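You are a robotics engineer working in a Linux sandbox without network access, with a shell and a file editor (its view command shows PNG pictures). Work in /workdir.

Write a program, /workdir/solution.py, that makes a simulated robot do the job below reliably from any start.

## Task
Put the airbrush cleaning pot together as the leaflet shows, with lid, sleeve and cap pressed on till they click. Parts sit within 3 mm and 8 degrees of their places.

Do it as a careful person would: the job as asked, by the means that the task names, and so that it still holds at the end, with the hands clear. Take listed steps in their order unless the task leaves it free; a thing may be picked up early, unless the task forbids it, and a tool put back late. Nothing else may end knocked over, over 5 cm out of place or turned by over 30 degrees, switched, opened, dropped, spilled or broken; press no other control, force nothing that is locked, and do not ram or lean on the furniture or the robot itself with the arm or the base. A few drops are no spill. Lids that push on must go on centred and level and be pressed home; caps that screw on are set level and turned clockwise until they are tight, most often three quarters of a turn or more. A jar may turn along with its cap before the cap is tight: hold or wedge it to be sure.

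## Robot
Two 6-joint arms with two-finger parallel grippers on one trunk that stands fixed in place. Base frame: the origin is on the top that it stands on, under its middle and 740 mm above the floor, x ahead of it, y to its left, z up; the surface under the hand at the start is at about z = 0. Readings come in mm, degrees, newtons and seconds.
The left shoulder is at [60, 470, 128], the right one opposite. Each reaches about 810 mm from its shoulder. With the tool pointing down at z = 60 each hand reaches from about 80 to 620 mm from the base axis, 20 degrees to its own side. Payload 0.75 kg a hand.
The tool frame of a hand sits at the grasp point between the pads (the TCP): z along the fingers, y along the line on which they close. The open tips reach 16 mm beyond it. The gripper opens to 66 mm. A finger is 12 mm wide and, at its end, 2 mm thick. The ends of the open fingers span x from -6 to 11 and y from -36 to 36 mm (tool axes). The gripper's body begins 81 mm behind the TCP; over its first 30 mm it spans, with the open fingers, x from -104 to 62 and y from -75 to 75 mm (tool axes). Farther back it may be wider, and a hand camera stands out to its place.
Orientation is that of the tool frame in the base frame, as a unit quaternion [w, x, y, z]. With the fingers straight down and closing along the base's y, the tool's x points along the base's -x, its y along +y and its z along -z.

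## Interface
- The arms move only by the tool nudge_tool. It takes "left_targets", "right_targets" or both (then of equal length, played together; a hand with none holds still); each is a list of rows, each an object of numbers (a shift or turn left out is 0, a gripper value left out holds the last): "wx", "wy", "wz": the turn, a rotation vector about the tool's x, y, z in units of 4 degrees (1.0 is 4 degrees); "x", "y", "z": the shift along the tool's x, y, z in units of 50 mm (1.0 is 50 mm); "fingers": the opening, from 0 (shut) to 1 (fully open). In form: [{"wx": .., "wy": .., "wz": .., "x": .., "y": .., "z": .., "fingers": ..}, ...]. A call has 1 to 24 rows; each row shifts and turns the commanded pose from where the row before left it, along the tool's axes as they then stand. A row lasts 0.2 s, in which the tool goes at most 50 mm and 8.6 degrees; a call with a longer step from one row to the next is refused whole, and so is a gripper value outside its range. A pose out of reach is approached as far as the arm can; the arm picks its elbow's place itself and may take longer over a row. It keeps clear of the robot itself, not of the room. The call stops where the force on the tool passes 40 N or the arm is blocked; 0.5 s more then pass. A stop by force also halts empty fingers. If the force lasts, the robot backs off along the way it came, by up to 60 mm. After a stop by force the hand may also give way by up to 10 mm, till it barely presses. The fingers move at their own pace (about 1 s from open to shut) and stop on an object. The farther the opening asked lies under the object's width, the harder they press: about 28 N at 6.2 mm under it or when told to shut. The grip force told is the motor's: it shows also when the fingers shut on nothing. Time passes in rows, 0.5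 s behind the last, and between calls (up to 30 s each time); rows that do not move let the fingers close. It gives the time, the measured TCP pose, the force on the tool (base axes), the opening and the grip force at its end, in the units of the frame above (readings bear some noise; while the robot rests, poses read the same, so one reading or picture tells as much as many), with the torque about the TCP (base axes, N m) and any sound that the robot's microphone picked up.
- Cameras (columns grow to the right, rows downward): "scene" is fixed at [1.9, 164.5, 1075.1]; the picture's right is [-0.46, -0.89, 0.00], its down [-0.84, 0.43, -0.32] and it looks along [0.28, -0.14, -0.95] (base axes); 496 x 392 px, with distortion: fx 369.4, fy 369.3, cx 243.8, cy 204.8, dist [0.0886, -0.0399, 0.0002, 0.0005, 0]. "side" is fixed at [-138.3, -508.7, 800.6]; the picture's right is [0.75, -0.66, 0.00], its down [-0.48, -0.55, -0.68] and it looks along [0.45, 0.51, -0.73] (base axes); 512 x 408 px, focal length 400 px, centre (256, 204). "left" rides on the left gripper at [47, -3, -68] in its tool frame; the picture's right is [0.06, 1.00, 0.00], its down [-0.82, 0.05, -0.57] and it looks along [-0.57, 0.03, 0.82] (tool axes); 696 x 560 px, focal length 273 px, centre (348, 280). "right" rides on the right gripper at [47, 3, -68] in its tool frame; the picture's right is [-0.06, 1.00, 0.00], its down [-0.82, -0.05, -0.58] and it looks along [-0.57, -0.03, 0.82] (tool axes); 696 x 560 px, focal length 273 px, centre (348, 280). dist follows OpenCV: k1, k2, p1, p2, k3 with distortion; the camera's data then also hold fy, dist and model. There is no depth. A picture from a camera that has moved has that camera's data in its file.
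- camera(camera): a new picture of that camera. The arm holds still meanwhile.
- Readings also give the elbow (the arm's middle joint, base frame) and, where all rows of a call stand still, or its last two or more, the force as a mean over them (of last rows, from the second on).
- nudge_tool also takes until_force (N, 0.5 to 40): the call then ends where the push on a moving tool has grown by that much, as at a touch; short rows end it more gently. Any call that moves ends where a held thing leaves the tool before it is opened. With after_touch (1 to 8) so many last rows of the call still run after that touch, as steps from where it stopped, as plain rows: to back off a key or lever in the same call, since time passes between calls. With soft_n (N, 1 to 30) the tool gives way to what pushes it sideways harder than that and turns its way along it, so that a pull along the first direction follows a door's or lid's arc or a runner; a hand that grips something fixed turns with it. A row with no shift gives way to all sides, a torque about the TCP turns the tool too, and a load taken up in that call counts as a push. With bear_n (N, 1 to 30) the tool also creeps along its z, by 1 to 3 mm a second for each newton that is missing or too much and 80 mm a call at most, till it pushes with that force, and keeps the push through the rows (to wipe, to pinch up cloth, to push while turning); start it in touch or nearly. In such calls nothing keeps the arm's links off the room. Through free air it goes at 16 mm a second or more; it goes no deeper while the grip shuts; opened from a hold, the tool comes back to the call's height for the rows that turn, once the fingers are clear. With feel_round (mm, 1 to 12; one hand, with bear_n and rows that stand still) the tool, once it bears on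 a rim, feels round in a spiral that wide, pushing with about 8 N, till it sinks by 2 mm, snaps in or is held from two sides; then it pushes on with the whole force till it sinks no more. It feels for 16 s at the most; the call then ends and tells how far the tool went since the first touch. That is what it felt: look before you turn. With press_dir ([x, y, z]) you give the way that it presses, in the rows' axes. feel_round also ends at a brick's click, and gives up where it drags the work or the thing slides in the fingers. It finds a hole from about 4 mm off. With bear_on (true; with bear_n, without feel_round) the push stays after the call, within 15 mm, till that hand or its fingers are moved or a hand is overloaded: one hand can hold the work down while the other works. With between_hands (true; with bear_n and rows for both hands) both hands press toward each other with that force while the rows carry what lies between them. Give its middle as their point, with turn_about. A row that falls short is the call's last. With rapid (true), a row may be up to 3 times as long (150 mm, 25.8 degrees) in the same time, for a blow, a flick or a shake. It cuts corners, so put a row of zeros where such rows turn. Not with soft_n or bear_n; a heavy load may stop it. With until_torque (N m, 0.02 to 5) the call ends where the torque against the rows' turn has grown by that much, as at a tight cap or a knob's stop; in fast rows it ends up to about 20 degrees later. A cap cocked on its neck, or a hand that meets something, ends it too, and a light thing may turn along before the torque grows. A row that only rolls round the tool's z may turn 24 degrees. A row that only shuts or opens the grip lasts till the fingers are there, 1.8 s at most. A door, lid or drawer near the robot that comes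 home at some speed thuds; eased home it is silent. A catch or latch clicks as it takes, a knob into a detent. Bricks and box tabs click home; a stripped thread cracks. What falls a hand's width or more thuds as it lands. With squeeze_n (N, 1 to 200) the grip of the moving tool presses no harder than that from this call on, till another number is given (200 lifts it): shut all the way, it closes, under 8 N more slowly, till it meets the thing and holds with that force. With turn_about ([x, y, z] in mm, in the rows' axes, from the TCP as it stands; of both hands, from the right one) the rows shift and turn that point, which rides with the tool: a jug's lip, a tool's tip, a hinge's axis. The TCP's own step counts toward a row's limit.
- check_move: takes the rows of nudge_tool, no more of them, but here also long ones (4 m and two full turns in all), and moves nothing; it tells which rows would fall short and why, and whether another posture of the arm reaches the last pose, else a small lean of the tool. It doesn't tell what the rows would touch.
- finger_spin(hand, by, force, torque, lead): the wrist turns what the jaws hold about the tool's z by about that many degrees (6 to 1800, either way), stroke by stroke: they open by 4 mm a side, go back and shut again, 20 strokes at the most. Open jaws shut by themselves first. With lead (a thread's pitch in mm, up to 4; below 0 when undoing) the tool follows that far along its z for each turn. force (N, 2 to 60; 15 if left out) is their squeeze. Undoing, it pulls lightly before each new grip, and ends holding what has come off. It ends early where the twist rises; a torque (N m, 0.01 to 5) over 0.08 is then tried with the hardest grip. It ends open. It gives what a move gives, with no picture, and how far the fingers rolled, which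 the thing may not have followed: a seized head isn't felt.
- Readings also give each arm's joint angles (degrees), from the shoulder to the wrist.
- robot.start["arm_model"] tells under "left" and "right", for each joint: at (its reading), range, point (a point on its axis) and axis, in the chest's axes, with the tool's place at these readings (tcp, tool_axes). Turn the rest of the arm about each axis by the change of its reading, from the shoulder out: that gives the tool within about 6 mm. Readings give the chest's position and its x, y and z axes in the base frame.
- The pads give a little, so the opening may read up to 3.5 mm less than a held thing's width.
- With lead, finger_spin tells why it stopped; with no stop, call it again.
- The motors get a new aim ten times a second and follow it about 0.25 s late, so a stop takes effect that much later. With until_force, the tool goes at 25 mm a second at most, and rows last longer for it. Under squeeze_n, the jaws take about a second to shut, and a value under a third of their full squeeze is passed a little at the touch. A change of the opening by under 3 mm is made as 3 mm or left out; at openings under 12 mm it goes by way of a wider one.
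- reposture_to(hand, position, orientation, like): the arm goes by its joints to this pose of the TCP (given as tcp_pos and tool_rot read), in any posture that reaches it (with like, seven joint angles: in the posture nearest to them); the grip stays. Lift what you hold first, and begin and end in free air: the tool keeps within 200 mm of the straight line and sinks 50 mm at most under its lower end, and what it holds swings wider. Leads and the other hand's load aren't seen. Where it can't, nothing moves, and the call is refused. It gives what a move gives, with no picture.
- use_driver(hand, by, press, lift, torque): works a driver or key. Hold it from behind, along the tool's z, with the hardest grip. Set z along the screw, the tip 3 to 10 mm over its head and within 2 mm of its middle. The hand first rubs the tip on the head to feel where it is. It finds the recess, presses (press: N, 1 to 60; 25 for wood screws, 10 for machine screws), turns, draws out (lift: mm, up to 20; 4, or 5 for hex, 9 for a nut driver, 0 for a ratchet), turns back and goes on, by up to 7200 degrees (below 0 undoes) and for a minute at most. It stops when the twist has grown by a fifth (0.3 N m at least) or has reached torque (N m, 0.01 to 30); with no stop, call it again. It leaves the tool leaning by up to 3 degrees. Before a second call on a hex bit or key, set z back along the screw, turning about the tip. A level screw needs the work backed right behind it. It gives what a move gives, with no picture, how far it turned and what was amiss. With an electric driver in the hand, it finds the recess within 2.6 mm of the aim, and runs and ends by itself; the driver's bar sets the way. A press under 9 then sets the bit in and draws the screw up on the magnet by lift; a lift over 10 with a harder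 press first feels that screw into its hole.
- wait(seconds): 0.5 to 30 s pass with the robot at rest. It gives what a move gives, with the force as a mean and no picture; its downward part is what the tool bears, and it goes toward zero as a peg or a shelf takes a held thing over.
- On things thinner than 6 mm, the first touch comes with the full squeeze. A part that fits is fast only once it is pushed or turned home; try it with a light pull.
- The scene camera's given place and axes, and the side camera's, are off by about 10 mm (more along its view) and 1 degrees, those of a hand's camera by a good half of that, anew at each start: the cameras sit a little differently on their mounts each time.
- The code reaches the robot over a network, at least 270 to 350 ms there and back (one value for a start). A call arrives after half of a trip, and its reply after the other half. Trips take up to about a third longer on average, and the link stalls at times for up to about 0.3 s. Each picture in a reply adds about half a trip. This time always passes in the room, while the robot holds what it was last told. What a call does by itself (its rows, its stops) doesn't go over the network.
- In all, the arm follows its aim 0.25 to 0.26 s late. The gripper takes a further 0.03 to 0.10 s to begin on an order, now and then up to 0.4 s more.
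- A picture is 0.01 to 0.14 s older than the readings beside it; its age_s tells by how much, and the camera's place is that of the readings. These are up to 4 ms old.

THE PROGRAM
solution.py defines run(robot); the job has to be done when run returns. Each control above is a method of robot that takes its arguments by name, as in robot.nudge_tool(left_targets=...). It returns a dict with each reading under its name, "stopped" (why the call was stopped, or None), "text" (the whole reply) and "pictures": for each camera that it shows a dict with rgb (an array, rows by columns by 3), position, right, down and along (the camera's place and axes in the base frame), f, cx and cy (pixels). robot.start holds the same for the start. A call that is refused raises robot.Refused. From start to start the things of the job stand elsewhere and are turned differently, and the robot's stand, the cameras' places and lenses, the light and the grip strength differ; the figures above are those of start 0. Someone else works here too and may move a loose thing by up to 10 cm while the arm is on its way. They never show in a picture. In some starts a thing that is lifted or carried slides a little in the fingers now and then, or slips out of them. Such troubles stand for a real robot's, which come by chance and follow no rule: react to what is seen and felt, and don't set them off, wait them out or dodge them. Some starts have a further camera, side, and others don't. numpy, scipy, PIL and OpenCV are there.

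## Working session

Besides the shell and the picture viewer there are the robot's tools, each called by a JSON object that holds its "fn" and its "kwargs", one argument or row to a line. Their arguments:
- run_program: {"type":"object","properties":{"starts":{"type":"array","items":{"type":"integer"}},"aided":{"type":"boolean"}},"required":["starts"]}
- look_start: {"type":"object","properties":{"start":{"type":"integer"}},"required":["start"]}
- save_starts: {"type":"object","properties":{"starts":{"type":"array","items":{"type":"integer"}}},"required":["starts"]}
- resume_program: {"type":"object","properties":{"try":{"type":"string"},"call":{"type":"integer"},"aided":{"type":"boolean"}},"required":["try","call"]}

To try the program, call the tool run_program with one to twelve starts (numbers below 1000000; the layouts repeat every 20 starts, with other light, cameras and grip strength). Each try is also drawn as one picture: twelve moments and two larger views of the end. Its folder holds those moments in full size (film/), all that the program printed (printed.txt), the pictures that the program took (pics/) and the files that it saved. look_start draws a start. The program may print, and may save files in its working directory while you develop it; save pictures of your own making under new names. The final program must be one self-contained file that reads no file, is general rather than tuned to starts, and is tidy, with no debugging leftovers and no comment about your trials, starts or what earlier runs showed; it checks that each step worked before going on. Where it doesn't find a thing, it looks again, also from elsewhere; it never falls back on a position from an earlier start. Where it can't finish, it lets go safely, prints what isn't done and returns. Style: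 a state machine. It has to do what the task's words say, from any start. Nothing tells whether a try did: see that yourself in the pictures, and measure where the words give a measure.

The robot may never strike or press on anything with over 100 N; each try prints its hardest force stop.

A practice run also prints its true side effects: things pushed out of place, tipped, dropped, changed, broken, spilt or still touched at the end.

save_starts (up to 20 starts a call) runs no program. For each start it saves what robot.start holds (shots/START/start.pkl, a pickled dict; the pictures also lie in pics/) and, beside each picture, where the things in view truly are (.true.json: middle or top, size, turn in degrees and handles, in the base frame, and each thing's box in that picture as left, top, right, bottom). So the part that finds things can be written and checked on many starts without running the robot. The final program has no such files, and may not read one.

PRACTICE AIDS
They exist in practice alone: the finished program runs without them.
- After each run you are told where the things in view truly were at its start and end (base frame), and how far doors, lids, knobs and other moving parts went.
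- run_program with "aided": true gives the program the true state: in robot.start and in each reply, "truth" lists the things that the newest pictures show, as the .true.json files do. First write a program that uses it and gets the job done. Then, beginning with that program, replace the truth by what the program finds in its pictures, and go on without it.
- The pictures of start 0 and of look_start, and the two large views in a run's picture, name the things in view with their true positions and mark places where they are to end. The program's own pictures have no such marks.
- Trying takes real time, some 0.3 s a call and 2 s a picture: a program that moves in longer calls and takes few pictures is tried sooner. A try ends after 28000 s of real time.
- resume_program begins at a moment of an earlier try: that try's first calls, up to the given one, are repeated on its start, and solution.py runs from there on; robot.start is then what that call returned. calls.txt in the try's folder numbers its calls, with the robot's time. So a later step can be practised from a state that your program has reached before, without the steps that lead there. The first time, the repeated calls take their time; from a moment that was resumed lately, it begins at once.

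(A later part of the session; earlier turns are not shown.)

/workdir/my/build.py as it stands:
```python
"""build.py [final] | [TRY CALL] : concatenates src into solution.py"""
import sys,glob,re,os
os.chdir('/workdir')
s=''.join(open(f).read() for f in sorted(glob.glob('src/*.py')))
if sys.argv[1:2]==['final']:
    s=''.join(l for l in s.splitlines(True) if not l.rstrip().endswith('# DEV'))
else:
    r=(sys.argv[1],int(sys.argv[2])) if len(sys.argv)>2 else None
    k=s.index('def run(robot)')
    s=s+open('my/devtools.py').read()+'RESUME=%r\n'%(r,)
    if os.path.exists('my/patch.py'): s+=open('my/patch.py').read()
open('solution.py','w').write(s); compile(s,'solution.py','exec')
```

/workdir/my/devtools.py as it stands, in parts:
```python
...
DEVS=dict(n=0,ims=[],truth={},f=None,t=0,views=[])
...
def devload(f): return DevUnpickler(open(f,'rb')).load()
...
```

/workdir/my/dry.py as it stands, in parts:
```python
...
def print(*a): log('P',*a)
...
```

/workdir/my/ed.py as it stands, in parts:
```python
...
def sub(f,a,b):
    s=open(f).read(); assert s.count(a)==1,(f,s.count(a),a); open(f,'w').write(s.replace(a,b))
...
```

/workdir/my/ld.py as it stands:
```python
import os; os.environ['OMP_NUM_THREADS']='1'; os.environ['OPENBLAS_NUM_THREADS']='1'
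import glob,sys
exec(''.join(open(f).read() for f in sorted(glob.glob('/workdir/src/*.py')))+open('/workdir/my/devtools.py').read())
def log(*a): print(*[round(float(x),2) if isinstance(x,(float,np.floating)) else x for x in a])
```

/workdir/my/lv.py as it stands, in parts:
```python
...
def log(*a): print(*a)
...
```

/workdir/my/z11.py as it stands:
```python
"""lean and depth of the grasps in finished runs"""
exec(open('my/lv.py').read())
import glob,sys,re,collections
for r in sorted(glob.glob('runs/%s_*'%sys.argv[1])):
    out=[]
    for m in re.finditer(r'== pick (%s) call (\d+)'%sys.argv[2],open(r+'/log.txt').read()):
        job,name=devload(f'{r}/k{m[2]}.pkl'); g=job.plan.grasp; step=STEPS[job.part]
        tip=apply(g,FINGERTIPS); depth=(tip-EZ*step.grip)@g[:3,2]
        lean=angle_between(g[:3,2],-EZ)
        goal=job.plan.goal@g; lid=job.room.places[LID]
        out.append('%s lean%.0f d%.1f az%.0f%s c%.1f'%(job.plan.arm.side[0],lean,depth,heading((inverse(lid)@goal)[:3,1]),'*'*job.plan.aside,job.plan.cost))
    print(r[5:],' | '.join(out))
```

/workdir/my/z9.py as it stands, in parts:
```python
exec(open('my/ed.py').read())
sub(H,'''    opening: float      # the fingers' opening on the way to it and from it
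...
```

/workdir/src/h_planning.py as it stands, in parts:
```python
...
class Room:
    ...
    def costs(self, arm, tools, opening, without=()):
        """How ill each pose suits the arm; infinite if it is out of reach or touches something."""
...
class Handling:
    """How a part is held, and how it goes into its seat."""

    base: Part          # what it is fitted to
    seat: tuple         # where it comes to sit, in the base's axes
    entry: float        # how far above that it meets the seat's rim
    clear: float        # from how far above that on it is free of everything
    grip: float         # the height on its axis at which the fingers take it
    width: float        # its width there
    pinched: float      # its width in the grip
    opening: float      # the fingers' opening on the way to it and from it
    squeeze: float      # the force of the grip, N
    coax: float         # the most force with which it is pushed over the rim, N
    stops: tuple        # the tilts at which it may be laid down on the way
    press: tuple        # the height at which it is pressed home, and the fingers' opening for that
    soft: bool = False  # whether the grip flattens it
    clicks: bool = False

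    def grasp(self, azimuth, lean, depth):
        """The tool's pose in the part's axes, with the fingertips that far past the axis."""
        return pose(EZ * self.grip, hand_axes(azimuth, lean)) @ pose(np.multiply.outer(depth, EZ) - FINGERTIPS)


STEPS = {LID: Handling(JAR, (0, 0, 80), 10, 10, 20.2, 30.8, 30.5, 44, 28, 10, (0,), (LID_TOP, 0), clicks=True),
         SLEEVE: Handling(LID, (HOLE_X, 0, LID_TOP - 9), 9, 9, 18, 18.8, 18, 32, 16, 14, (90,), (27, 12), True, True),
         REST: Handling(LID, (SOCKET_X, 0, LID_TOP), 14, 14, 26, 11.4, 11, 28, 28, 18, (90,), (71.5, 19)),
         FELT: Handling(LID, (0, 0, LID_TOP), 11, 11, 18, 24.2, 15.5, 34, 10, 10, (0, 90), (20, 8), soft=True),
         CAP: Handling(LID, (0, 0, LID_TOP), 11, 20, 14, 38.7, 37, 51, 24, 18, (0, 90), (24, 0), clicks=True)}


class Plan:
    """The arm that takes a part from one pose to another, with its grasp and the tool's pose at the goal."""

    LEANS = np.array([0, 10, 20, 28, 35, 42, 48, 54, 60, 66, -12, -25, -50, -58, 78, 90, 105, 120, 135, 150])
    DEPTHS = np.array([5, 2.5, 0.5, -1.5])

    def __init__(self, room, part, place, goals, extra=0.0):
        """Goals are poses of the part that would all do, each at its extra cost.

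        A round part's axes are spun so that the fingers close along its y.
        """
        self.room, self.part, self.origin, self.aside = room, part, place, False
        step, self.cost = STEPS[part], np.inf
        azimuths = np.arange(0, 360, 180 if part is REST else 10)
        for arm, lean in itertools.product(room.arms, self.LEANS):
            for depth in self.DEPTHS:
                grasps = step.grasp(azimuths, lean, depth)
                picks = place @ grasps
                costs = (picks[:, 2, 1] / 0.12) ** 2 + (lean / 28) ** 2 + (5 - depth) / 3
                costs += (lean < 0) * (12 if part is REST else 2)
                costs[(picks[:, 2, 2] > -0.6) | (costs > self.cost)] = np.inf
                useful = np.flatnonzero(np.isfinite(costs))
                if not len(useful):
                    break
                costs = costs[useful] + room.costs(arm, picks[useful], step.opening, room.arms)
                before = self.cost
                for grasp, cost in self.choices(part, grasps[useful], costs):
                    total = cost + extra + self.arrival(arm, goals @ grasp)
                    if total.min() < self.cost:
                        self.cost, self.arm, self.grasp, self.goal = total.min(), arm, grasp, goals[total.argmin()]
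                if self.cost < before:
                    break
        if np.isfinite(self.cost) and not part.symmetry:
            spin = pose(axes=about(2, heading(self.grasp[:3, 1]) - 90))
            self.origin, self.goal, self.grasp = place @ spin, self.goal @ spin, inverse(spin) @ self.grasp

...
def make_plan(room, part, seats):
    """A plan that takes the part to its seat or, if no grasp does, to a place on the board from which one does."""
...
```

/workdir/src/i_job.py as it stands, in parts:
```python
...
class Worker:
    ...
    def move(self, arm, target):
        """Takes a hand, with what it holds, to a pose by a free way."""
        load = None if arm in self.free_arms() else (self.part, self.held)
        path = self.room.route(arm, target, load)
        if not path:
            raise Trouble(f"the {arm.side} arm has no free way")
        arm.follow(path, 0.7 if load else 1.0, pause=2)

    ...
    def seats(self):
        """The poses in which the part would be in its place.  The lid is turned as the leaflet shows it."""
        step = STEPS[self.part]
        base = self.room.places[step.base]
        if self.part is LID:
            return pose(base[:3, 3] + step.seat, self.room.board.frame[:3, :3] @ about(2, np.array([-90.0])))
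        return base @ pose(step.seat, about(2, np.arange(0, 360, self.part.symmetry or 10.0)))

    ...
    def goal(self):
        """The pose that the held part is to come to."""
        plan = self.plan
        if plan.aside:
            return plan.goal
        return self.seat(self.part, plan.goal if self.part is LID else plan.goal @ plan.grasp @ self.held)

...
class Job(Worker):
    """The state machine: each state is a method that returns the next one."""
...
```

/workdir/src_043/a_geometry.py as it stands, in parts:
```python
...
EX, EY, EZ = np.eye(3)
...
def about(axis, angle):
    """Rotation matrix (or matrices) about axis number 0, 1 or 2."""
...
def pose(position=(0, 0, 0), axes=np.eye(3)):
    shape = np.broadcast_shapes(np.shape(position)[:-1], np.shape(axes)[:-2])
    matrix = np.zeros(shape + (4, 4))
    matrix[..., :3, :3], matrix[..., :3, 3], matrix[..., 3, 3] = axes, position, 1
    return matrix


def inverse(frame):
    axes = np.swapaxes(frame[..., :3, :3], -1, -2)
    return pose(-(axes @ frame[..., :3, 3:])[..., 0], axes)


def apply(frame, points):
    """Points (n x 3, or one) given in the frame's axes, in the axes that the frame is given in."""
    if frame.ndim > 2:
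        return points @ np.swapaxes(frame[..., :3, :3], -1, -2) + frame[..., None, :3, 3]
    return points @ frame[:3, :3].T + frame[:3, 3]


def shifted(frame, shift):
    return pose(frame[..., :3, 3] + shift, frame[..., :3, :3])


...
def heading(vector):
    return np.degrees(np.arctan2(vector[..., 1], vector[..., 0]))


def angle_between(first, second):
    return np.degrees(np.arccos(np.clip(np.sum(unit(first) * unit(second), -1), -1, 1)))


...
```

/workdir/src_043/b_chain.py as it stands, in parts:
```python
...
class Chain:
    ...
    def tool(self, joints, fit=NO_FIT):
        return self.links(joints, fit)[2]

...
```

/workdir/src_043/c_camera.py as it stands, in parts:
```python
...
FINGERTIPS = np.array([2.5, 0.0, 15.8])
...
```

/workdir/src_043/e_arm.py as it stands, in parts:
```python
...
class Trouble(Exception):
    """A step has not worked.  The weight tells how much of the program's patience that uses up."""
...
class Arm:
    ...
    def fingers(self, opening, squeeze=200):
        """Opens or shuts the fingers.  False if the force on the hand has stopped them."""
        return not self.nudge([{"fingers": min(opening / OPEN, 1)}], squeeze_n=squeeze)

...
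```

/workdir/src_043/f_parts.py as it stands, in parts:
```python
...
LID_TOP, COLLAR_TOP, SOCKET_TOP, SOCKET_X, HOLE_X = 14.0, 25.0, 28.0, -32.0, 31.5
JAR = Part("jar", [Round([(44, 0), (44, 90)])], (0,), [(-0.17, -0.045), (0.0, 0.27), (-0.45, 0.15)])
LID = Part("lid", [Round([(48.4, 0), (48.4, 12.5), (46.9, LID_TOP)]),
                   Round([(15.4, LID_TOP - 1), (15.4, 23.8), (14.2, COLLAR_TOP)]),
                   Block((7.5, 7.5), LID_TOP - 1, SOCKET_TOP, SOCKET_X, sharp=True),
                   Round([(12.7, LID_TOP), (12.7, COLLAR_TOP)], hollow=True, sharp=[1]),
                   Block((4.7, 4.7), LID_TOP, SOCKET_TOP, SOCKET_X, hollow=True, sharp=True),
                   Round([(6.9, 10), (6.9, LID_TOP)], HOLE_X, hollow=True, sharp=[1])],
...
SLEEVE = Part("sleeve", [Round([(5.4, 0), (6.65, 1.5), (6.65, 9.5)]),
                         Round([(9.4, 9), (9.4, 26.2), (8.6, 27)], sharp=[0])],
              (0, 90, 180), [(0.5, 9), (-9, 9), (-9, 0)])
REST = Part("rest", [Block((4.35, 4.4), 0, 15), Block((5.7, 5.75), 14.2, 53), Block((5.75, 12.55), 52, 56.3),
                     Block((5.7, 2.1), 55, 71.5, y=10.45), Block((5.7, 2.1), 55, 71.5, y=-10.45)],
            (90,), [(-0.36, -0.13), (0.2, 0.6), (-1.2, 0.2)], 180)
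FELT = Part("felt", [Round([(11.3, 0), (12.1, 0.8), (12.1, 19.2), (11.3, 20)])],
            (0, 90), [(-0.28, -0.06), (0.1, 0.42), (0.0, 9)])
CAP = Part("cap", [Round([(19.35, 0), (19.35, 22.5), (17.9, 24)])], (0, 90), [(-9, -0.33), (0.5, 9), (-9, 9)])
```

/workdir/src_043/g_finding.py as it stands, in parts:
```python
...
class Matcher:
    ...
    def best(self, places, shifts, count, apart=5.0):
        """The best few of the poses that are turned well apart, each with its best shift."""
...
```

```bash
cd /workdir; awk '/^== approach felt/{f=1} /^== approach cap/{f=0} f' runs/047_start70/log.txt | grep -v settle | cut -c1-230; for p in lid sleeve rest cap; do echo $p; python my/z11.py '04[0-37]' $p | tr '|' '\n' | grep -o 'lean[0-9]* d[-0-9.]*' | sort | uniq -c | tr '\n' ';'; echo; done
```

```text
== approach felt call 311 t 456.9
plan felt left 1.76 False lean  0 bend 54 q4    3 q5  74 q6  -10 | lean  0 bend 49 q4    3 q5  86 q6   25 |
     sight felt [399.01  72.31  11.88] -40 0 0.77 0.9
     sight felt [399.03  72.3   11.85] 0 0 0.79 0.9
   43 spot felt 0.84 0.56 0.04
== pick felt call 314 t 463.4
grip [ 0.46 -0.36 -0.49] 19.1 6.2 [ 2.9 -4.2  8.6]
   44 held felt [np.float64(0.86)] [ 0.16  0.02 -0.1  -0.08 -0.43  0.79] 15.5 9.0
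== carry felt call 321 t 473.8
   45 held felt [np.float64(1.0)] [-0.37  0.    0.42 -0.18  0.86  1.69] 15.5 8.3
   46 lid lid [np.float64(0.88)] [-0.43 -0.06  0.36  0.75 -0.46 -0.54]
== aim felt call 324 t 481.8
watch lean 50 bend107 q4   28 q5  42 q6  -39 | 300.62
== insert felt call 327 t 491.1
   47 lid lid [np.float64(0.91)] [-0.09 -0.04  0.46 -0.11  0.04  0.09]
   48 side lid 0.94 [-1.07 -0.58 -0.42 -0.31  0.    0.16]
   49 held felt [np.float64(0.95)] [-0.42 -0.06  0.22 -0.24  3.45  2.48] 15.5 8.7
   50 held felt [np.float64(0.95)] [-0.42 -0.06  0.22 -0.24  3.45  2.48] 15.5 8.7
way [-3.49 -3.49  0.14  1.76]
TROUBLE Trouble('the felt sits so in the hand that the fingers would meet the pot') 
== recover felt call 330 t 492.2
== find felt call 334 t 500.0
== carry felt call 335 t 505.8
   51 held felt [np.float64(0.83)] [-0.37 -0.1   0.16 -0.22  3.38  2.21] 15.5 8.3
== set_down felt call 338 t 512.8
== approach felt call 353 t 530.5
plan felt left 3.69 False lean 10 bend113 q4    3 q5  41 q6   -1 | lean 10 bend 41 q4    9 q5  98 q6 -146 |
     sight felt [281.48 203.27  11.9 ] -50 0 0.81 0.81
     sight felt [281.48 203.27  11.9 ] 0 0 0.81 0.79
     sight felt [272.34 209.35  24.03] -36 90 0.57 0.7
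     sight felt [288.43 197.48  24.03] 144 90 0.57 0.7
     sight felt [285.92 196.    24.08] 118 90 0.53 0.68
   52 spot felt 0.85 1.31 0.05
== pick felt call 356 t 534.4
grip [-0.33 -0.29  0.89] 16.8 6.6 [-0.4  1.4  0.4]
   53 held felt [np.float64(0.74), np.float64(0.82), np.float64(0.79), np.float64(0.8)] [-0.98 -0.04  0.4  -0.14 10.5   0.34] 15.8 8.1
== carry felt call 363 t 545.2
   54 held felt [np.float64(0.98)] [-0.66 -0.06  0.2  -0.41  8.55  0.78] 15.8 8.1
   55 lid lid [np.float64(0.96)] [-1.01 -1.   -0.21 -0.64 -0.13  1.2 ]
== aim felt call 367 t 559.9
watch lean 50 bend 60 q4   49 q5  93 q6  -91 | 300.62
== insert felt call 369 t 567.1
   56 lid lid [np.float64(0.96)] [ 0.86  0.34  0.58 -0.01  0.02  0.12]
   57 side lid 0.92 [-0.21 -0.27  0.19  0.    0.04  0.01]
   58 held felt [np.float64(0.97)] [-0.18 -0.08 -0.17 -0.64  6.31  0.85] 15.8 8.8
   59 held felt [np.float64(0.97)] [-0.18 -0.08 -0.17 -0.64  6.31  0.85] 15.8 8.8
way [1.81 5.81 9.01 9.02]
peck (0, 0) 3.62 12 [-0.91  0.15 11.89] [-0.14 -0.28 11.06] [-0.48 -0.42 10.98] end [ 0.26 -0.58  9.95 -0.12 -0.21  0.05] [ 10.5 -26.7   7.4]
     push 6 [  7.5 -17.4   8.1] [-0.   -0.51  0.97 -0.07 -0.8  -0.24] 2
     push 10 [-6.9 17.2 -4.2] [-0.01 -0.54  1.02 -0.24 -0.64 -0.17] 2
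pushed [ 0.    0.15  9.36 -0.15  0.12  0.16] [ 10.  -23.1   6.1]
== insert felt call 388 t 587.5
   60 lid lid [np.float64(0.94)] [-0.22 -0.12  0.31 -0.05  0.07  0.27]
   61 side lid 0.92 [-0.2  -0.2   0.23  0.01  0.07  0.04]
   62 held felt [np.float64(0.93)] [ 0.24 -0.12 -0.18 -0.88  3.98  1.04] 15.8 8.0
   63 held felt [np.float64(0.93)] [ 0.24 -0.12 -0.18 -0.88  3.98  1.04] 15.8 8.0
way [1.81 5.81 8.11 8.27]
peck (-0.5, 0) 3.53 15 [-0.55 -0.27 12.13] [-0.6  -0.03 10.44] [-0.6   0.07 10.64] end [ 0.04  0.96 10.18 -0.09  0.6   0.18] [ 3.  -7.5 -0.2]
     push 6 [ 1.  -0.1  2.5] [ 0.05  0.11 -0.21 -0.03  0.22 -0.1 ] 2
     push 10 [ 3.8 -4.8  8.8] [ 0.07 -0.04  0.05 -0.12 -0.05 -0.05] 2
pushed [-0.02  1.1  10.2  -0.01  0.69  0.19] [ 1.2 -1.4 -0.9]
== insert felt call 410 t 610.8
   64 lid lid [np.float64(0.95)] [-0.04 -0.02  0.04 -0.    0.1   0.17]
   65 side lid 0.95 [-0.03 -0.13  0.29  0.03  0.04  0.01]
   66 held felt [np.float64(0.97)] [ 0.58 -0.13 -0.1  -1.    2.2   0.78] 15.8 8.0
   67 held felt [np.float64(0.97)] [ 0.58 -0.13 -0.1  -1.    2.2   0.78] 15.8 8.0
way [1.81 5.81 6.41 7.69]
peck (-0.5, 0.5) 3.53 17 [-0.52  1.   12.7 ] [-0.34 -0.05 11.42] [-0.25  0.34 10.51] end [ 0.44  0.09 10.08 -0.24  0.34  0.08] [ 11.3 -24.9   7.9]
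     push 6 [ 4.4 -8.8  6.5] [ 0.   -0.15  0.27 -0.09 -0.26 -0.04] 2
     push 10 [ 1.5 -1.9  5.6] [ 0.   -0.09  0.18 -0.12 -0.12 -0.03] 2
pushed [ 0.45  0.45 10.   -0.17  0.43  0.09] [-0.1  0.3 -0.8]
== insert felt call 434 t 636.0
   68 lid lid [np.float64(0.94)] [-0.24  0.19  0.49  0.01 -0.    0.15]
   69 side lid 0.91 [-0.1  -0.47  0.04 -0.01  0.01  0.03]
   70 held felt [np.float64(0.97)] [ 1.   -0.18 -0.08 -1.29  0.55  0.63] 15.8 8.4
   71 held felt [np.float64(0.97)] [ 1.   -0.18 -0.08 -1.29  0.55  0.63] 15.8 8.4
way [1.81 4.73 5.98 6.64]
peck (-0.5, 0) 3.5 17 [-0.37  0.59 11.95] [-0.37 -1.17  9.28] [-0.73 -0.35  7.98] end [-0.01  0.58  3.37  0.14 -0.17 -0.03] [ 11.4 -25.5   5.8]
== release felt call 454 t 655.8
== check felt call 459 t 666.0
watch lean 20 bend 62 q4   20 q5  77 q6  -58 | 152.74
   72 lid lid [np.float64(0.92)] [-0.44  0.9  -0.28 -0.06  0.07  0.73]
   73 sits felt [np.float64(0.97), np.float64(0.97), np.float64(1.0)] [ 0.01  0.27 -0.06 -0.22 -0.38  0.  ]
   TRUTH lid [0.0, 0.0, 49.0] y-87.0 t0; sleeve [2.0, -32.0, 54.0] y-84.0 t0; rest [-1.0, 31.0, 85.0] y-86.0 t0; filter [0.0, 0.0, 59.0] y91.0 t0; jar [294.  25.  57.]
== tick_off felt call 462 t 673.9
== find felt call 462 t 673.9
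lid
      7 lean0 d2.5;     26 lean10 d2.5;     18 lean20 d2.5;      7 lean28 d2.5;      4 lean35 d2.5;      2 lean42 d2.5;
sleeve
      2 lean0 d5.0;      6 lean10 d5.0;      4 lean42 d0.5;      1 lean48 d-1.5;      1 lean48 d0.5;     33 lean48 d5.0;      3 lean50 d5.0;      5 lean60 d5.0;      3 lean66 d2.5;      2 lean66 d5.0;      6 lean90 d5.0;
rest
     58 lean48 d0.5;      1 lean54 d0.5;      1 lean54 d2.5;
cap
     17 lean0 d5.0;     29 lean10 d5.0;     14 lean20 d5.0;
```

```bash
cd /workdir; cat src/e_arm.py; grep -n "def finger_cuts" -A22 src/*.py; grep -n "FINGERTIPS =" src/*.py
```

```text
# ---------------------------------------------------------------------------- moving the arms

class Trouble(Exception):
    """A step has not worked.  The weight tells how much of the program's patience that uses up."""

    def __init__(self, message, weight=1):
        super().__init__(message)
        self.weight = weight


class Link:
    """The robot, with its latest readings and a count of the clicks that it has heard."""

    def __init__(self, robot):
        self.robot, self.reply, self.clicks = robot, robot.start, 0

    def call(self, control, **arguments):
        """Uses one of the robot's controls, and notes its readings and sounds."""
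        try:
            reply = getattr(self.robot, control)(**arguments)
        except self.robot.Refused as refusal:
            raise Trouble(f"{control} was refused: {refusal}") from refusal
        called(control, arguments, reply)  # DEV
        if "time" in reply:
            self.reply = reply
        heard = " ".join(line for line in reply["text"].splitlines() if line.startswith("heard"))
        self.clicks += "snap" in heard or "click" in heard
        return reply

    def picture(self, camera):
        return self.call("camera", camera=camera)["pictures"][camera]


class Arm:
    """Moves one arm to true poses, making up for the droop and the friction of its joints."""

    FRICTION = np.array([0.19, 0.92, 0.42, 0.14, 0.21, 0.21])
    STIFFNESS = np.radians([140, 230, 270, 64, 130, 15]) * 1000
    DROOP = np.array([0.0, 1.3, 0.7, 0.0, 0.0, 0.0]) / 500

    def __init__(self, link, side):
        self.link, self.side, self.way = link, side, 1 if side == "left" else -1
        self.rig = Rig(link.reply, side)
        self.chain = self.rig.chain
        self.play = np.zeros(6)
        self.aim = self.joints - self.droop(self.joints)
        self.shunned = []  # poses that have led to trouble

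    @property
    def joints(self):
        return self.chain.joints(read_pose(self.link.reply, self.side))

    @property
    def tool(self):
        return self.rig.tool(self.joints)

    @property
    def camera(self):
        return self.rig.camera(self.joints)

    @property
    def opening(self):
        return self.link.reply[self.side + "_grip_width"]

    @property
    def force(self):
        return np.array(self.link.reply[self.side + "_wrist_force"])

    def droop(self, joints):
        elbow, _, tool = self.chain.links(joints)
        lever = size(tool[:2, 3] - self.chain.shoulder[:2])
        return self.DROOP * (0, lever, lever - (elbow - self.chain.shoulder) @ about(2, joints[0])[:, 0], 0, 0, 0)

    def look(self):
        return View(self.link.picture(self.side), self.rig, self.opening)

    def nudge(self, rows, **options):
        """Plays rows.  Returns why they were stopped, if they were; the command then starts anew where the arm is."""
        stop = self.link.call("nudge_tool", **{self.side + "_targets": rows}, **options)["stopped"]
        if stop:
            self.aim, self.play = self.joints - self.droop(self.joints), np.zeros(6)
        return stop

    def send(self, aims, pace=1.0, pause=0):
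        """Leads the command through these joint angles."""
        path = [self.aim]
        for aim in aims:
            probes = self.chain.tool(np.linspace(path[-1], aim, 9))
            steps = np.array([gap(*pair) for pair in zip(probes, probes[1:])]).max(0) * 8
            path += list(np.linspace(path[-1], aim, 1 + max(1, int(np.ceil(max(steps / (36, 7)) / pace))))[1:])
        path += path[-1:] * pause
        rows = rows_along(self.chain.tool(np.array(path)))
        for first in range(0, len(rows), 24):
            if stop := self.nudge(rows[first:first + 24]):
                self.shunned.append(self.rig.tool(path[-1]))
                raise Trouble(f"the {self.side} arm was stopped: {stop}")
        self.aim = path[-1]

    def follow(self, path, pace=1.0, pause=1):
        """Moves in free air through these joint readings."""
        aims, last, play = [], self.joints, self.play
        for joints in path:
            way = np.clip((joints - last) / 0.06, -1, 1)
            play = play + np.abs(way) * (np.sign(way) * self.FRICTION - play)
            aims.append(joints - self.droop(joints) + play)
            step, last = joints - last, joints
        self.send(aims, pace, pause)
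        wound = np.clip(self.aim + self.droop(self.joints) - self.joints, -self.FRICTION, self.FRICTION)
        self.play = np.where(np.abs(step) > 1.0, np.sign(step) * self.FRICTION, wound)
        self.aim = self.joints - self.droop(self.joints) + self.play

    def line(self, target, pace=1.0, pause=1):
        """Moves the tool straight to a pose."""
        start = self.tool
        count = 1 + int(max(np.array(gap(start, target)) / (15, 6)))
        self.follow(self.rig.joints(between(start, target, np.arange(1, count + 1) / count)), pace, pause)

    def settle(self, target, point=FINGERTIPS, within=(0.5, 0.5, 1.0), tries=14):
        """Corrects until a point of the tool is where it would be at the target pose.  Returns the miss."""
        for left in range(tries, -1, -1):
            tool = self.tool
            miss = apply(target, point) - apply(tool, point)
            twist = turn_of(target[:3, :3] @ tool[:3, :3].T)
            log("     settle", miss, size(twist), self.play, self.force)  # DEV
            if not left or size(miss / within) < 1 and size(twist) < 1.0:
                return miss
            slopes = self.chain.jacobian(self.joints, point)
            if size(twist) > 0.8:
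                step = np.linalg.solve(slopes, np.r_[miss, twist])
            else:
                step = np.r_[np.linalg.solve(slopes[:3, :3], miss), 0, 0, 0]
            self.follow([self.joints + step], pause=0)

    def lower(self, target, point, rim):
        """Lets a point of the tool sink, plumb and in small steps, to where it is at the target pose.

        It lingers above the height of a rim until it is well centred, and ends early where it is held up.
        """
        goal, lag = apply(target, point), 0.0
        sinking = np.linalg.solve(self.chain.jacobian(self.joints, point), np.r_[-EZ, 0, 0, 0])
        winding = 0.7 * self.FRICTION * np.clip(sinking / 0.06, -1, 1)
        self.send([self.aim + np.where(self.play * winding < winding ** 2, winding - self.play, 0)], 0.3)
        miss = goal - apply(self.tool, point)
        DEVS["trace"] = [np.r_[-miss, 0, 0]]  # DEV
        for _ in range(90):
            height = -miss[2]
            if height < 0.3 or lag > (4 if height < rim + 1.5 else 22):
                break
            step = 0.1 if rim + 0.6 < height < rim + 3 and size(miss[:2]) > 0.45 else 1.0
            twist = turn_of(target[:3, :3] @ self.tool[:3, :3].T)
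            wish = np.r_[0.4 * miss[:2], -step, 0.2 * twist]
            self.send([self.aim + np.linalg.solve(self.chain.jacobian(self.joints, point), wish)])
            miss = goal - apply(self.tool, point)
            lag = 0.0 if -miss[2] < rim + 1.5 <= height else max(0.0, lag + step - height - miss[2])
            DEVS["trace"].append(np.r_[-miss, step, lag])  # DEV
        devdump(dict(trace=DEVS["trace"], rim=rim, joints=self.joints), "t%d.pkl" % DEVS["n"])  # DEV
        self.play = self.aim + self.droop(self.joints) - self.joints

    def relax(self):
        """Unwinds the joints, which creep on for as long as they strain against their friction."""
        self.play = np.zeros(6)
        self.send([self.joints - self.droop(self.joints)], 0.4)

    def fingers(self, opening, squeeze=200):
        """Opens or shuts the fingers.  False if the force on the hand has stopped them."""
        return not self.nudge([{"fingers": min(opening / OPEN, 1)}], squeeze_n=squeeze)

    def push(self, point, forces, enough):
        """Pushes a point of the tool straight down, ever harder until it is enough, and eases off again.

        Each joint is wound up by as much as it gives under its share of the force, so the hand does not slide.
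        """
        joints = self.joints
        slack = joints - self.droop(joints)
        winding = -np.degrees(self.chain.jacobian(joints, point)[2]) / self.STIFFNESS
        for force in forces:
            self.send([slack + force * winding], 0.2, pause=2)
            log("     push", force, self.force, self.joints - joints, self.link.clicks)  # DEV
            if enough() or size(self.force) > 35:
                break
        self.relax()

src/c_camera.py:15:def finger_cuts(opening):
src/c_camera.py-16-    """Corners of the fingers' cross-sections: finger x section x corner x 3."""
src/c_camera.py-17-    return np.array([[[(x, way * (opening / 2 + y), z) for x in (x0, x1) for y in (y0, y1)]
src/c_camera.py-18-                      for z, x0, x1, y0, y1 in FINGER_CUTS] for way in (-1, 1)])
src/c_camera.py-19-
src/c_camera.py-20-
src/c_camera.py-21-def finger_distance(points, opening):
src/c_camera.py-22-    """About how far points, in tool axes, lie outside the fingers."""
src/c_camera.py-23-    x, y, z = points[..., 0], np.abs(points[..., 1]) - opening / 2, points[..., 2]
src/c_camera.py-24-    heights, *limits = np.array(FINGER_CUTS[::-1]).T
src/c_camera.py-25-    x0, x1, y0, y1 = (np.interp(z, heights, limit) for limit in limits)
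src/c_camera.py-26-    return np.max([x0 - x, x - x1, y0 - y, y - y1, z - heights[-1]], 0)
src/c_camera.py-27-
src/c_camera.py-28-
src/c_camera.py-29-def sample(image, pixels):
src/c_camera.py-30-    """The image's values at pixel places of any shape."""
src/c_camera.py-31-    count = pixels.size // 2
src/c_camera.py-32-    flat = np.zeros((count // 512 + 1, 512, 2), np.float32)
src/c_camera.py-33-    flat.reshape(-1, 2)[:count] = pixels.reshape(-1, 2)
src/c_camera.py-34-    values = cv2.remap(image, flat, None, cv2.INTER_LINEAR, borderMode=cv2.BORDER_REPLICATE)
src/c_camera.py-35-    return values.reshape((-1,) + image.shape[2:])[:count].reshape(pixels.shape[:-1] + image.shape[2:])
src/c_camera.py-36-
src/c_camera.py-37-
src/c_camera.py:6:FINGERTIPS = np.array([2.5, 0.0, 15.8])
```

```bash
cd /workdir; cat my/ed.py; cat > /tmp/e1.py <<'E'
exec(open('my/ed.py').read())
s=open(H).read()
a=s.index("STEPS = {LID:"); b=s.index("class Plan:")
s=s[:a]+'''STEPS = {
    LID: Handling(JAR, seat=(0, 0, 80), entry=10, clear=10, grip=20.2, depths=(5, 2.5, 0.5), width=30.8, pinched=30.5,
                  opening=44, squeeze=28, coax=10, stops=(0,), press=(LID_TOP, 0), clicks=True),
    SLEEVE: Handling(LID, seat=(HOLE_X, 0, LID_TOP - 9), entry=9, clear=9, grip=18, depths=(5, 2.5, 0.5), width=18.8,
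                     pinched=18, opening=32, squeeze=16, coax=14, stops=(90,), press=(27, 12), soft=True, clicks=True),
    REST: Handling(LID, seat=(SOCKET_X, 0, LID_TOP), entry=14, clear=14, grip=26, depths=(5, 2.5, 0.5, -1.5),
                   width=11.4, pinched=11, opening=28, squeeze=28, coax=18, stops=(90,), press=(71.5, 19)),
    FELT: Handling(LID, seat=(0, 0, LID_TOP), entry=11, clear=11, grip=18, depths=(5, 2.5), width=24.2, pinched=15.5,
                   opening=34, squeeze=10, coax=10, stops=(0, 90), press=(20, 8), soft=True),
    CAP: Handling(LID, seat=(0, 0, LID_TOP), entry=11, clear=20, grip=14, depths=(5, 2.5, 0.5), width=38.7, pinched=37,
                  opening=51, squeeze=24, coax=18, stops=(0, 90), press=(24, 0), clicks=True),
}


'''+s[b:]
open(H,'w').write(s)
sub(H,"    width: float        # its width there\n","    depths: tuple       # how far past the axis the fingertips may reach without squeezing it out, the best first\n    width: float        # its width there\n")
sub(H,"    DEPTHS = np.array([5, 2.5, 0.5, -1.5])\n","")
sub(H,"for depth in self.DEPTHS:","for depth in step.depths:")
E
python /tmp/e1.py; python my/build.py; awk 'length>120 && !/# DEV/' src/*.py; python my/z11.py '0[34]*' sleeve | grep -e 'd-1.5' -e 'd0.5'
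```

```text
H='src/h_planning.py'; J='src/i_job.py'; A='src/e_arm.py'; G='src/g_finding.py'; F='src/f_parts.py'; C='src/c_camera.py'; D='src/d_calibration.py'
def sub(f,a,b):
    s=open(f).read(); assert s.count(a)==1,(f,s.count(a),a); open(f,'w').write(s.replace(a,b))
def span(f,a,b,new):
    s=open(f).read(); assert s.count(a)==1,(f,a); i=s.index(a); j=s.index(b,i+1) if b else len(s); open(f,'w').write(s[:i]+new+s[j:])
030_start29 r lean42 d0.5 az-80 c7.4
030_start31 r lean48 d5.0 az-130 c5.0 | r lean50 d-1.5 az20 c12.4
035_start49 r lean42 d0.5 az-90 c7.3
038_start9 r lean42 d0.5 az-90 c7.4
040_start54 r lean48 d-1.5 az-50 c13.0
041_start69 r lean42 d0.5 az-90 c7.3
043_start5409 r lean42 d0.5 az-90 c7.4Traceback (most recent call last):
  File "/workdir/my/z11.py", line 6, in <module>
    for m in re.finditer(r'== pick (%s) call (\d+)'%sys.argv[2],open(r+'/log.txt').read()):
                                                                ~~~~^^^^^^^^^^^^^^
FileNotFoundError: [Errno 2] No such file or directory: 'runs/045_start7017/log.txt'
```

```bash
cd /workdir; cat > /tmp/e2.py <<'E'
exec(open('my/ed.py').read())
s=open(H).read()
a=s.index("STEPS = {\n"); b=s.index("class Plan:")
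s=s[:a]+'''STEPS = {
    LID: Handling(JAR, seat=(0, 0, 80), entry=10, clear=10, grip=20.2, width=30.8, pinched=30.5, opening=44,
                  squeeze=28, coax=10, stops=(0,), press=(LID_TOP, 0), clicks=True),
    SLEEVE: Handling(LID, seat=(HOLE_X, 0, LID_TOP - 9), entry=9, clear=9, grip=18, width=18.8, pinched=18, opening=32,
                     squeeze=16, coax=14, stops=(90,), press=(27, 12), soft=True, clicks=True),
    REST: Handling(LID, seat=(SOCKET_X, 0, LID_TOP), entry=14, clear=14, grip=26, width=11.4, pinched=11, opening=28,
                   squeeze=28, coax=18, stops=(90,), press=(71.5, 19)),
    FELT: Handling(LID, seat=(0, 0, LID_TOP), entry=11, clear=11, grip=18, width=24.2, pinched=15.5, opening=34,
                   squeeze=10, coax=10, stops=(0, 90), press=(20, 8), soft=True, least_depth=2.5),
    CAP: Handling(LID, seat=(0, 0, LID_TOP), entry=11, clear=20, grip=14, width=38.7, pinched=37, opening=51,
                  squeeze=24, coax=18, stops=(0, 90), press=(24, 0), clicks=True),
}


'''+s[b:]
open(H,'w').write(s)
sub(H,"    depths: tuple       # how far past the axis the fingertips may reach without squeezing it out, the best first\n","")
sub(H,"    clicks: bool = False\n","    clicks: bool = False\n    least_depth: float = -1.5  # how far past its axis the fingertips have to reach, or they squeeze it out\n")
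sub(H,"135, 150])\n","135, 150])\n    DEPTHS = np.array([5, 2.5, 0.5, -1.5])\n")
sub(H,"for depth in step.depths:","for depth in self.DEPTHS[self.DEPTHS >= step.least_depth]:")
E
python /tmp/e2.py; python my/build.py; awk 'length>120 && !/# DEV/' src/*.py; cat my/z7.py
cat > my/z12.py <<'E'
"""felt plans with the present planner at the approach checkpoints"""
exec(open('my/lv.py').read())
import glob,sys,re,time
for r in sorted(glob.glob('runs/%s_*'%sys.argv[1]))[int(sys.argv[2])::int(sys.argv[3])]:
    L=open(r+'/log.txt').read(); out=[]
    for k in re.findall(r'== approach felt call (\d+)',L):
        job,_=devload(f'{r}/k{k}.pkl'); part=job.part=FELT
        if part not in job.room.places: continue
        t=time.time(); p=make_plan(job.room,part,job.seats())
        if np.isinf(p.cost): out.append('NONE'); continue
        g=p.grasp; depth=(apply(g,FINGERTIPS)-EZ*18)@g[:3,2]
        out.append('%s lean%.0f d%.1f az%.0f%s c%.1f %.0fs'%(p.arm.side[0],angle_between(g[:3,2],-EZ),depth,heading((inverse(job.room.places[LID])@p.goal@g)[:3,1]),'*'*p.aside,p.cost,time.time()-t))
    print(r[5:],' | '.join(out),flush=True)
E
nproc; for i in 0 1; do python my/z12.py '04[1237]' $i 2 > /tmp/z12_$i.txt & done; wait; cat /tmp/z12_*.txt | sort
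```

```text
"""lying felt: clearance of the chosen grasp on the way down, at the squashed opening"""
exec(open('my/lv.py').read())
import glob,sys,time
rng=np.random.default_rng(0)
def ck(r,want,part):
    for k in sorted(int(f.split('/k')[-1][:-4]) for f in glob.glob(r+'/k*.pkl')):
        job,name=devload(f'{r}/k{k}.pkl')
        if name==want and job.part is part: return job
for r in sys.argv[1:]:
    job=ck(r,'approach',FELT); room=job.room; o=room.places[FELT][:3,3].copy(); out=[]
    for yaw in range(0,360,45):
        room.places[FELT]=FELT.lying(np.r_[o[:2],12],yaw,90); t=time.time()
        p=make_plan(room,FELT,job.seats())
        if np.isinf(p.cost): out.append('none'); continue
        T=shifted(p.goal@p.grasp,np.arange(0,30,2)[:,None]*EZ)
        c=room.clearance(p.arm,p.arm.rig.joints(T),16.4,(FELT,*room.arms)).min()
        out.append('%s%s c%.0f lean%.0f cl%.1f %.0fs'%(p.arm.side[0],'*'*p.aside,p.cost,angle_between(T[0,:3,2],-EZ),c,time.time()-t))
    print(r[5:],' | '.join(out),flush=True)
2
041_start54 r lean10 d5.0 az-100 c2.0 0s
041_start62 r lean20 d2.5 az-120 c2.2 0s
041_start63 l lean0 d5.0 az90 c3.4 1s
041_start64 r lean10 d5.0 az-100 c2.0 0s
041_start65 r lean10 d5.0 az-100 c2.3 0s
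041_start66 r lean20 d2.5 az-120 c2.2 0s
041_start67 r lean10 d5.0 az-100 c2.0 0s
041_start68 r lean20 d2.5 az-120 c2.2 0s
041_start69 r lean10 d5.0 az-100 c2.0 1s
041_start70 l lean10 d5.0 az106* c6.8 13s
041_start71 r lean10 d5.0 az-100 c2.0 0s
041_start72 r lean10 d2.5 az-100 c1.7 0s
042_start73 r lean10 d2.5 az-100 c1.7 0s
042_start74 r lean10 d5.0 az-100 c2.0 0s
042_start75 r lean10 d2.5 az-100 c1.7 0s
042_start76 r lean10 d5.0 az-100 c2.2 0s
042_start77 r lean20 d2.5 az-120 c2.4 0s
042_start78 r lean20 d2.5 az-120 c2.4 0s
042_start79 r lean10 d5.0 az-100 c2.0 0s
042_start80 r lean10 d5.0 az-100 c2.0 0s
042_start81 r lean20 d2.5 az-120 c2.2 1s
042_start82 r lean20 d2.5 az-120 c2.2 0s
042_start83 l lean0 d5.0 az90 c3.0 0s
042_start84 r lean10 d5.0 az-100 c2.0 0s
043_start5005 r lean0 d5.0 az90 c1.7 0s
043_start5106 r lean0 d5.0 az90 c2.2 0s
043_start5207 r lean10 d5.0 az-100 c2.0 1s
043_start5308 r lean20 d2.5 az-110 c2.2 0s
043_start5409 r lean10 d5.0 az-100 c2.0 1s
043_start5510 l lean10 d5.0 az108* c6.8 12s
043_start5611 r lean10 d5.0 az-100 c2.0 0s
043_start5712 r lean10 d2.5 az-100 c1.7 0s
043_start5813 r lean10 d2.5 az-100 c1.7 0s
043_start5914 r lean10 d5.0 az-100 c2.0 0s
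043_start6015 r lean10 d2.5 az-100 c1.7 0s
043_start6116 r lean10 d5.0 az-100 c2.2 0s
047_start44 r lean10 d5.0 az-100 c2.0 0s
047_start5207 r lean10 d5.0 az-100 c2.0 1s
047_start5409 r lean10 d5.0 az-100 c2.0 1s
047_start5510 l lean10 d5.0 az104* c6.8 12s | l lean10 d5.0 az104* c7.0 12s | l lean20 d5.0 az84* c7.7 13s | l lean12 d5.0 az94* c9.6 12s | l lean25 d5.0 az74* c9.9 12s
047_start63 l lean0 d5.0 az90 c3.3 0s
047_start70 l lean0 d5.0 az90 c1.8 0s | l lean10 d5.0 az-100 c3.7 0s
047_start74 r lean10 d5.0 az-100 c2.0 0s
047_start79 r lean10 d5.0 az-100 c2.0 0s
047_start80 r lean10 d5.0 az-100 c2.0 0s
047_start8209 r lean10 d5.0 az-100 c2.0 0s
047_start83 l lean0 d5.0 az90 c3.1 0s
047_start84 r lean10 d5.0 az-100 c2.0 0s
```

```bash
cd /workdir; (python my/z7.py runs/047_start5510 runs/047_start63 runs/047_start79 > /tmp/a.txt &  python my/z7.py runs/047_start8209 runs/047_start44 runs/047_start5207 > /tmp/b.txt; wait); cat /tmp/a.txt /tmp/b.txt
```

```text
047_start5510 l* c24 lean0 cl5.8 12s | l* c16 lean50 cl1.2 13s | l c9 lean66 cl0.6 0s | l c12 lean66 cl0.6 0s | l* c29 lean15 cl4.8 11s | l* c31 lean0 cl8.3 12s | l* c28 lean15 cl4.8 14s | l* c32 lean30 cl4.2 13s
047_start63 l c9 lean66 cl0.6 0s | l c9 lean66 cl0.6 0s | l c10 lean66 cl0.6 0s | l c11 lean66 cl0.6 0s | l c9 lean66 cl0.6 0s | r c6 lean48 cl0.7 0s | r c7 lean48 cl0.7 1s | l* c22 lean0 cl5.8 15s
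047_start79 l* c25 lean15 cl4.8 12s | l* c23 lean0 cl5.8 13s | l* c12 lean48 cl10.0 15s | r c11 lean54 cl0.6 1s | r c6 lean48 cl0.7 0s | r c9 lean54 cl0.6 1s | l* c21 lean0 cl5.8 14s | l* c24 lean0 cl5.8 12s
047_start8209 l* c17 lean66 cl7.5 17s | l* c10 lean48 cl10.0 16s | l* c13 lean48 cl10.0 17s | r c13 lean66 cl0.6 0s | l* c21 lean12 cl5.0 18s | r c7 lean48 cl0.7 1s | l* c18 lean12 cl5.0 18s | l* c25 lean15 cl4.8 17s
047_start44 r* c20 lean0 cl5.8 13s | r c14 lean50 cl0.1 0s | r* c20 lean32 cl4.2 14s | r c11 lean50 cl0.1 0s | r c6 lean48 cl0.7 0s | r c11 lean48 cl0.7 0s | r c6 lean42 cl0.9 0s | r c11 lean50 cl0.1 0s
047_start5207 r* c34 lean15 cl7.2 14s | r* c24 lean15 cl4.8 13s | r c14 lean60 cl0.1 1s | r c14 lean66 cl0.6 0s | r* c21 lean0 cl5.8 12s | r* c20 lean12 cl5.0 13s | r c6 lean48 cl0.7 0s | r* c24 lean0 cl8.3 11s
```

```bash
cd /workdir; cat my/build.py; ls my; cat my/y14.py my/y15.py; ls my/*patch* runs/038* -d; cat my/dev.py 2>/dev/null | head -80
```

```text
"""build.py [final] | [TRY CALL] : concatenates src into solution.py"""
import sys,glob,re,os
os.chdir('/workdir')
s=''.join(open(f).read() for f in sorted(glob.glob('src/*.py')))
if sys.argv[1:2]==['final']:
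    s=''.join(l for l in s.splitlines(True) if not l.rstrip().endswith('# DEV'))
else:
    r=(sys.argv[1],int(sys.argv[2])) if len(sys.argv)>2 else None
    k=s.index('def run(robot)')
    s=s+open('my/devtools.py').read()+'RESUME=%r\n'%(r,)
    if os.path.exists('my/patch.py'): s+=open('my/patch.py').read()
open('solution.py','w').write(s); compile(s,'solution.py','exec')
a.png
a1.py
a2.py
a3.py
a4.py
a5.py
a6.py
a7.py
b.png
b1.py
base.py
big.py
build.py
c.py
c1.py
c2.py
c3.py
dev.py
devtools.py
dry.py
dry0.txt
dry1.txt
e1.py
e2.py
e3.py
e4.py
e5.py
ed.py
fail.pkl
fing.py
fm.npy
g1.py
g2.py
g3.py
h1.py
h2.py
h3.py
k1.py
ld.py
lg.sh
lv.py
m0.png
m12.png
m18.png
m6.png
mont.py
mounts.pkl
old_job.py
p1.py
pk.py
poses10.pkl
poses15.pkl
poses4.pkl
q1.py
q2.py
q3.py
r1.sh
s1.txt
s15.txt
s2.txt
sheet.py
shp.py
slam.py
sm.py
sn.py
sv.py
t1.py
tr.py
unused.py
v.py
w1.py
w2.py
w3.py
w4.py
w5.py
x1.py
x2.py
x3.py
y1.py
y10.py
y11.py
y12.py
y13.py
y14.py
y15.py
y16.py
y2.py
y3.py
y4.py
y5.py
y6.py
y7.py
y8.py
y9.py
z1.py
z10.py
z10a.txt
z10b.txt
z11.py
z12.py
z2.py
z3.py
z4.py
z5.py
z6.py
z7.py
z8.py
z9.py
exec(open('my/lv.py').read())
ims=[]
for s in (1,2,3,4,5,6,7,8,9,10,12,13):
    d=devload('runs/037_start%d/exp.pkl'%s); t=d['truth']['pot lid']; print(s,t,d['last'])
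    for v in d['views'][:2]:
        im=np.ascontiguousarray(crop(v,np.array(t['centre'],float),85,250,.7)); cv2.putText(im,str(s),(3,14),0,.5,(255,0,255),2); ims.append(im)
save('g1',tile(ims,6))
exec(open('my/lv.py').read())
ims=[]; log=lambda *a:None
for s in (1,2,3,4,5,6,7,8,9,10,12,13):
    d=devload('runs/037_start%d/exp.pkl'%s); t=d['truth']['pot lid']; room=d['job'].room; V=d['views'][:2]; t0=time.time()
    a=search(LID,V,room.board,d['last'],200,room.others(LID),askew=True)
    b=search(LID,V,room.board,d['last'],200,room.others(LID),rise=80,askew=True)
    m=max(a,b); print(s,t['centre'],t['yaw'],t['tilt'],'|','%.2f %.2f'%(a.worth,b.worth),'%.0fs'%(time.time()-t0),*([apply(m.place,LID.middle),round(heading(m.place[:3,0])),round(angle_between(m.place[:3,2],EZ))] if m.worth else []))
    if m.worth: ims.append(overlay(V[0],LID,m.place))
save('g1',tile(ims,4))
runs/038_start1
runs/038_start12
runs/038_start14
runs/038_start16
runs/038_start17
runs/038_start18
runs/038_start2
runs/038_start43
runs/038_start5
runs/038_start7
runs/038_start8
runs/038_start9
import pickle, os, time
np.set_printoptions(precision=2, suppress=True, linewidth=160)
class Dev:
    def __init__(s,robot):
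        s.r=robot; s.last=robot.start; s.shots=[]; s.calls=[]; s.start=dict(robot.start)
        s.ch={h:Chain(robot.start,h) for h in SIDES}
        s.qc={h:s.ch[h].joints(read_pose(s.last,h)) for h in SIDES}
    def q(s,h): return s.ch[h].joints(read_pose(s.last,h))
    def goq(s,h,q,still=1,tag='',**kw):
        c=s.ch[h]; q0=s.qc[h]
        for n in range(1,200):
            P=c.tool(q0+np.linspace(0,1,n+1)[:,None]*(q-q0))
            g=np.array([gap(a,b) for a,b in zip(P[:-1],P[1:])])
            if g[:,0].max()<30 and g[:,1].max()<6: break
        rows=rows_along(P)+[dict(x=0.)]*still
        for i in range(0,len(rows),24):
            s.last=s.r.nudge_tool(**{h+'_targets':rows[i:i+24]},**kw)
            if s.last['stopped']: print('STOP',s.last['stopped']); break
        s.qc[h]=q.copy(); s.calls.append((tag,h,q.copy(),s.q(h),{k:v for k,v in s.last.items() if k!='pictures'}))
    def go(s,h,T,**kw): s.goq(h,s.ch[h].joints(T),**kw)
    def grip(s,h,mm,**kw): s.last=s.r.nudge_tool(**{h+'_targets':[dict(fingers=mm/66)]},**kw)
    def shot(s,c,tag=''):
        r=s.r.camera(camera=c); p=r['pictures'][c]
        s.shots.append(dict(tag=tag,cam=c,pic=p,read={k:v for k,v in s.last.items() if k!='pictures'},truth=r.get('truth'))); return p
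    def save(s): pickle.dump(dict(start=s.start,shots=s.shots,calls=s.calls),open('log.pkl','wb'))ls: cannot access 'my/*patch*': No such file or directory
```

```bash
cd /workdir; cat my/devtools.py
```

```text
# ---- development tools
import traceback, pickle, os, time, io, sys, glob
np.set_printoptions(precision=2, suppress=True, linewidth=200)
DEVS=dict(n=0,ims=[],truth={},f=None,t=0,views=[])
def log(*a):
    if DEVS['f'] is None: DEVS['f']=open('log.txt','w')
    print(*[round(float(x),2) if isinstance(x,(float,np.floating)) else x for x in a],file=DEVS['f'],flush=True)
def called(control,args,reply):
    DEVS['n']+=1; DEVS['t']=reply.get('time',DEVS['t'])
    for t in reply.get('truth') or []: DEVS['truth'][t['name']]=t
    extra=[l for l in reply['text'].splitlines() if not l.startswith(('time','left_','right_','chest','stopped in','stops so far')) and 'joints allow a turn' not in l]
    if control!='camera' and (extra or reply['stopped']): log('      call',DEVS['n'],{k:v for k,v in args.items() if 'targets' not in k and k!='press_dir'},reply['stopped'],extra)
def deviation(T): return np.r_[T[:3,3],turn_of(T[:3,:3])]
def describe(a,T):
    q=a.rig.joints(T); return 'lean%3.0f bend%3.0f q4%5.0f q5%4.0f q6%5.0f |'%(np.degrees(np.arccos(min(1,-T[2,2]))),q[2]-11,q[3],q[4],q[5])
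def truth(job):
    T=DEVS['truth']; j=np.array(T['glass jar']['centre']) if 'glass jar' in T else 0
    log('   TRUTH',*[f"{n.split()[-1]} {(np.array(T[n]['centre'])-j).tolist()} y{T[n]['yaw']} t{T[n]['tilt']};" for n in ('pot lid','rubber inlet sleeve','forked rest','felt filter','filter cap') if n in T and abs(np.array(T[n]['centre'])-j)[:2].max()<60],'jar',j)
def show(tag,part,place,views,others,*info,held=False,n=300):
    log('  ',len(DEVS['ims']),tag,part.name,*info)
    v=views[0]; P=v.tool@place if held else place
    px=v.pixels(apply(P,seen_outline(part,P,v,others)[0])); al=v.pixels(apply(P,part.skin))
    lo=np.clip(al.min(0),0,540)-25; sc=n/max((np.minimum(al.max(0),[696,560])+25-lo).max(),50); A=np.c_[np.eye(2)*sc,-lo*sc]
    im=cv2.warpAffine((255*np.clip(v.rgb/255,0,1)**.6).astype(np.uint8),A,(n,n),flags=cv2.INTER_CUBIC)
    for p in (px-lo)*sc: cv2.circle(im,tuple(int(x) for x in np.round(p)),1,(0,255,0),-1)
    im=np.ascontiguousarray(im[::-1,::-1]); cv2.putText(im,f"{len(DEVS['ims'])} {tag}",(3,14),0,.5,(255,0,255),2)
    DEVS['ims'].append(im); cv2.imwrite('o%03d.jpg'%(len(DEVS['ims'])-1),im[...,::-1])
    devdump(dict(tag=tag,part=part,place=place,views=views,others=others,held=held),'v%03d.pkl'%(len(DEVS['ims'])-1))
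def viewstate(o,d):
    vars(o).update(d); o.rgb=o.rgb.astype(np.float32); vars(o).setdefault('burnt',o.rgb.max(2)>250)
View.__setstate__=viewstate
class DevPickler(pickle.Pickler):
    def persistent_id(s,o):
        if isinstance(o,type) and globals().get(o.__name__) is o: return o.__name__
        if type(o) is Part: return o.name.upper()
        if o is DEVS.get('robot',s): return 'robot'
    def reducer_override(s,o):
        if isinstance(o,View): return (object.__new__,(View,),{k:(v.astype(np.float16) if k=='rgb' else v) for k,v in vars(o).items() if k!='tones'})
        return NotImplemented
class DevUnpickler(pickle.Unpickler):
    def persistent_load(s,k): return DEVS.get('robot') if k=='robot' else globals()[k]
def devdump(o,f):
    with open(f,'wb') as h: DevPickler(h).dump(o)
def devload(f): return DevUnpickler(open(f,'rb')).load()
def checkpoint(job,state):
    log('==',state.__name__,job.part and job.part.name,'call',DEVS['n'],'t',DEVS['t'])
    r=job.link.reply; job.link.reply={k:v for k,v in r.items() if k not in ('pictures',)}
    devdump((job,state.__name__),'k%d.pkl'%DEVS['n']); job.link.reply=r
def resumed(robot):
    DEVS['robot']=robot
    for t in robot.start.get('truth') or []: DEVS['truth'][t['name']]=t
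    if not RESUME or robot.start.get('time',1)==0:
        job=Job(robot); return job,job.survey
    job,name=devload('/workdir/runs/%s/k%d.pkl'%RESUME); DEVS['n']=RESUME[1]
    return job,getattr(job,name)
def run(robot):
    job,state=resumed(robot)
    job.work(state)
```

```bash
cd /workdir; cat > my/patch.py <<'E'

# practice only: lets the felt go once, tilted and low over the board, to exercise the way back from a slip
_carry=Job.carry
def carry(self):
    start=int(os.getcwd().split('start')[-1])
    if self.part is FELT and not DEVS.get('dropped') and start not in (70,5510,10):
        DEVS['dropped']=True; arm=self.plan.arm; best=None
        for axis,way in itertools.product((0,1),(1,-1)):
            T=shifted(arm.tool@pose(FINGERTIPS,about(axis,way*52))@pose(-FINGERTIPS),EZ*(15+10*(start%3)))
            c=self.room.costs(arm,T[None],40)[0]+(axis!=start%2)*3
            if best is None or c<best[0]: best=c,T
        log('DROP',best[0])
        if np.isfinite(best[0]): self.move(arm,best[1])
        arm.fingers(40)
        raise Trouble('test drop')
    return _carry(self)
Job.carry=carry
E
python my/build.py
```

```text
(no output)
```

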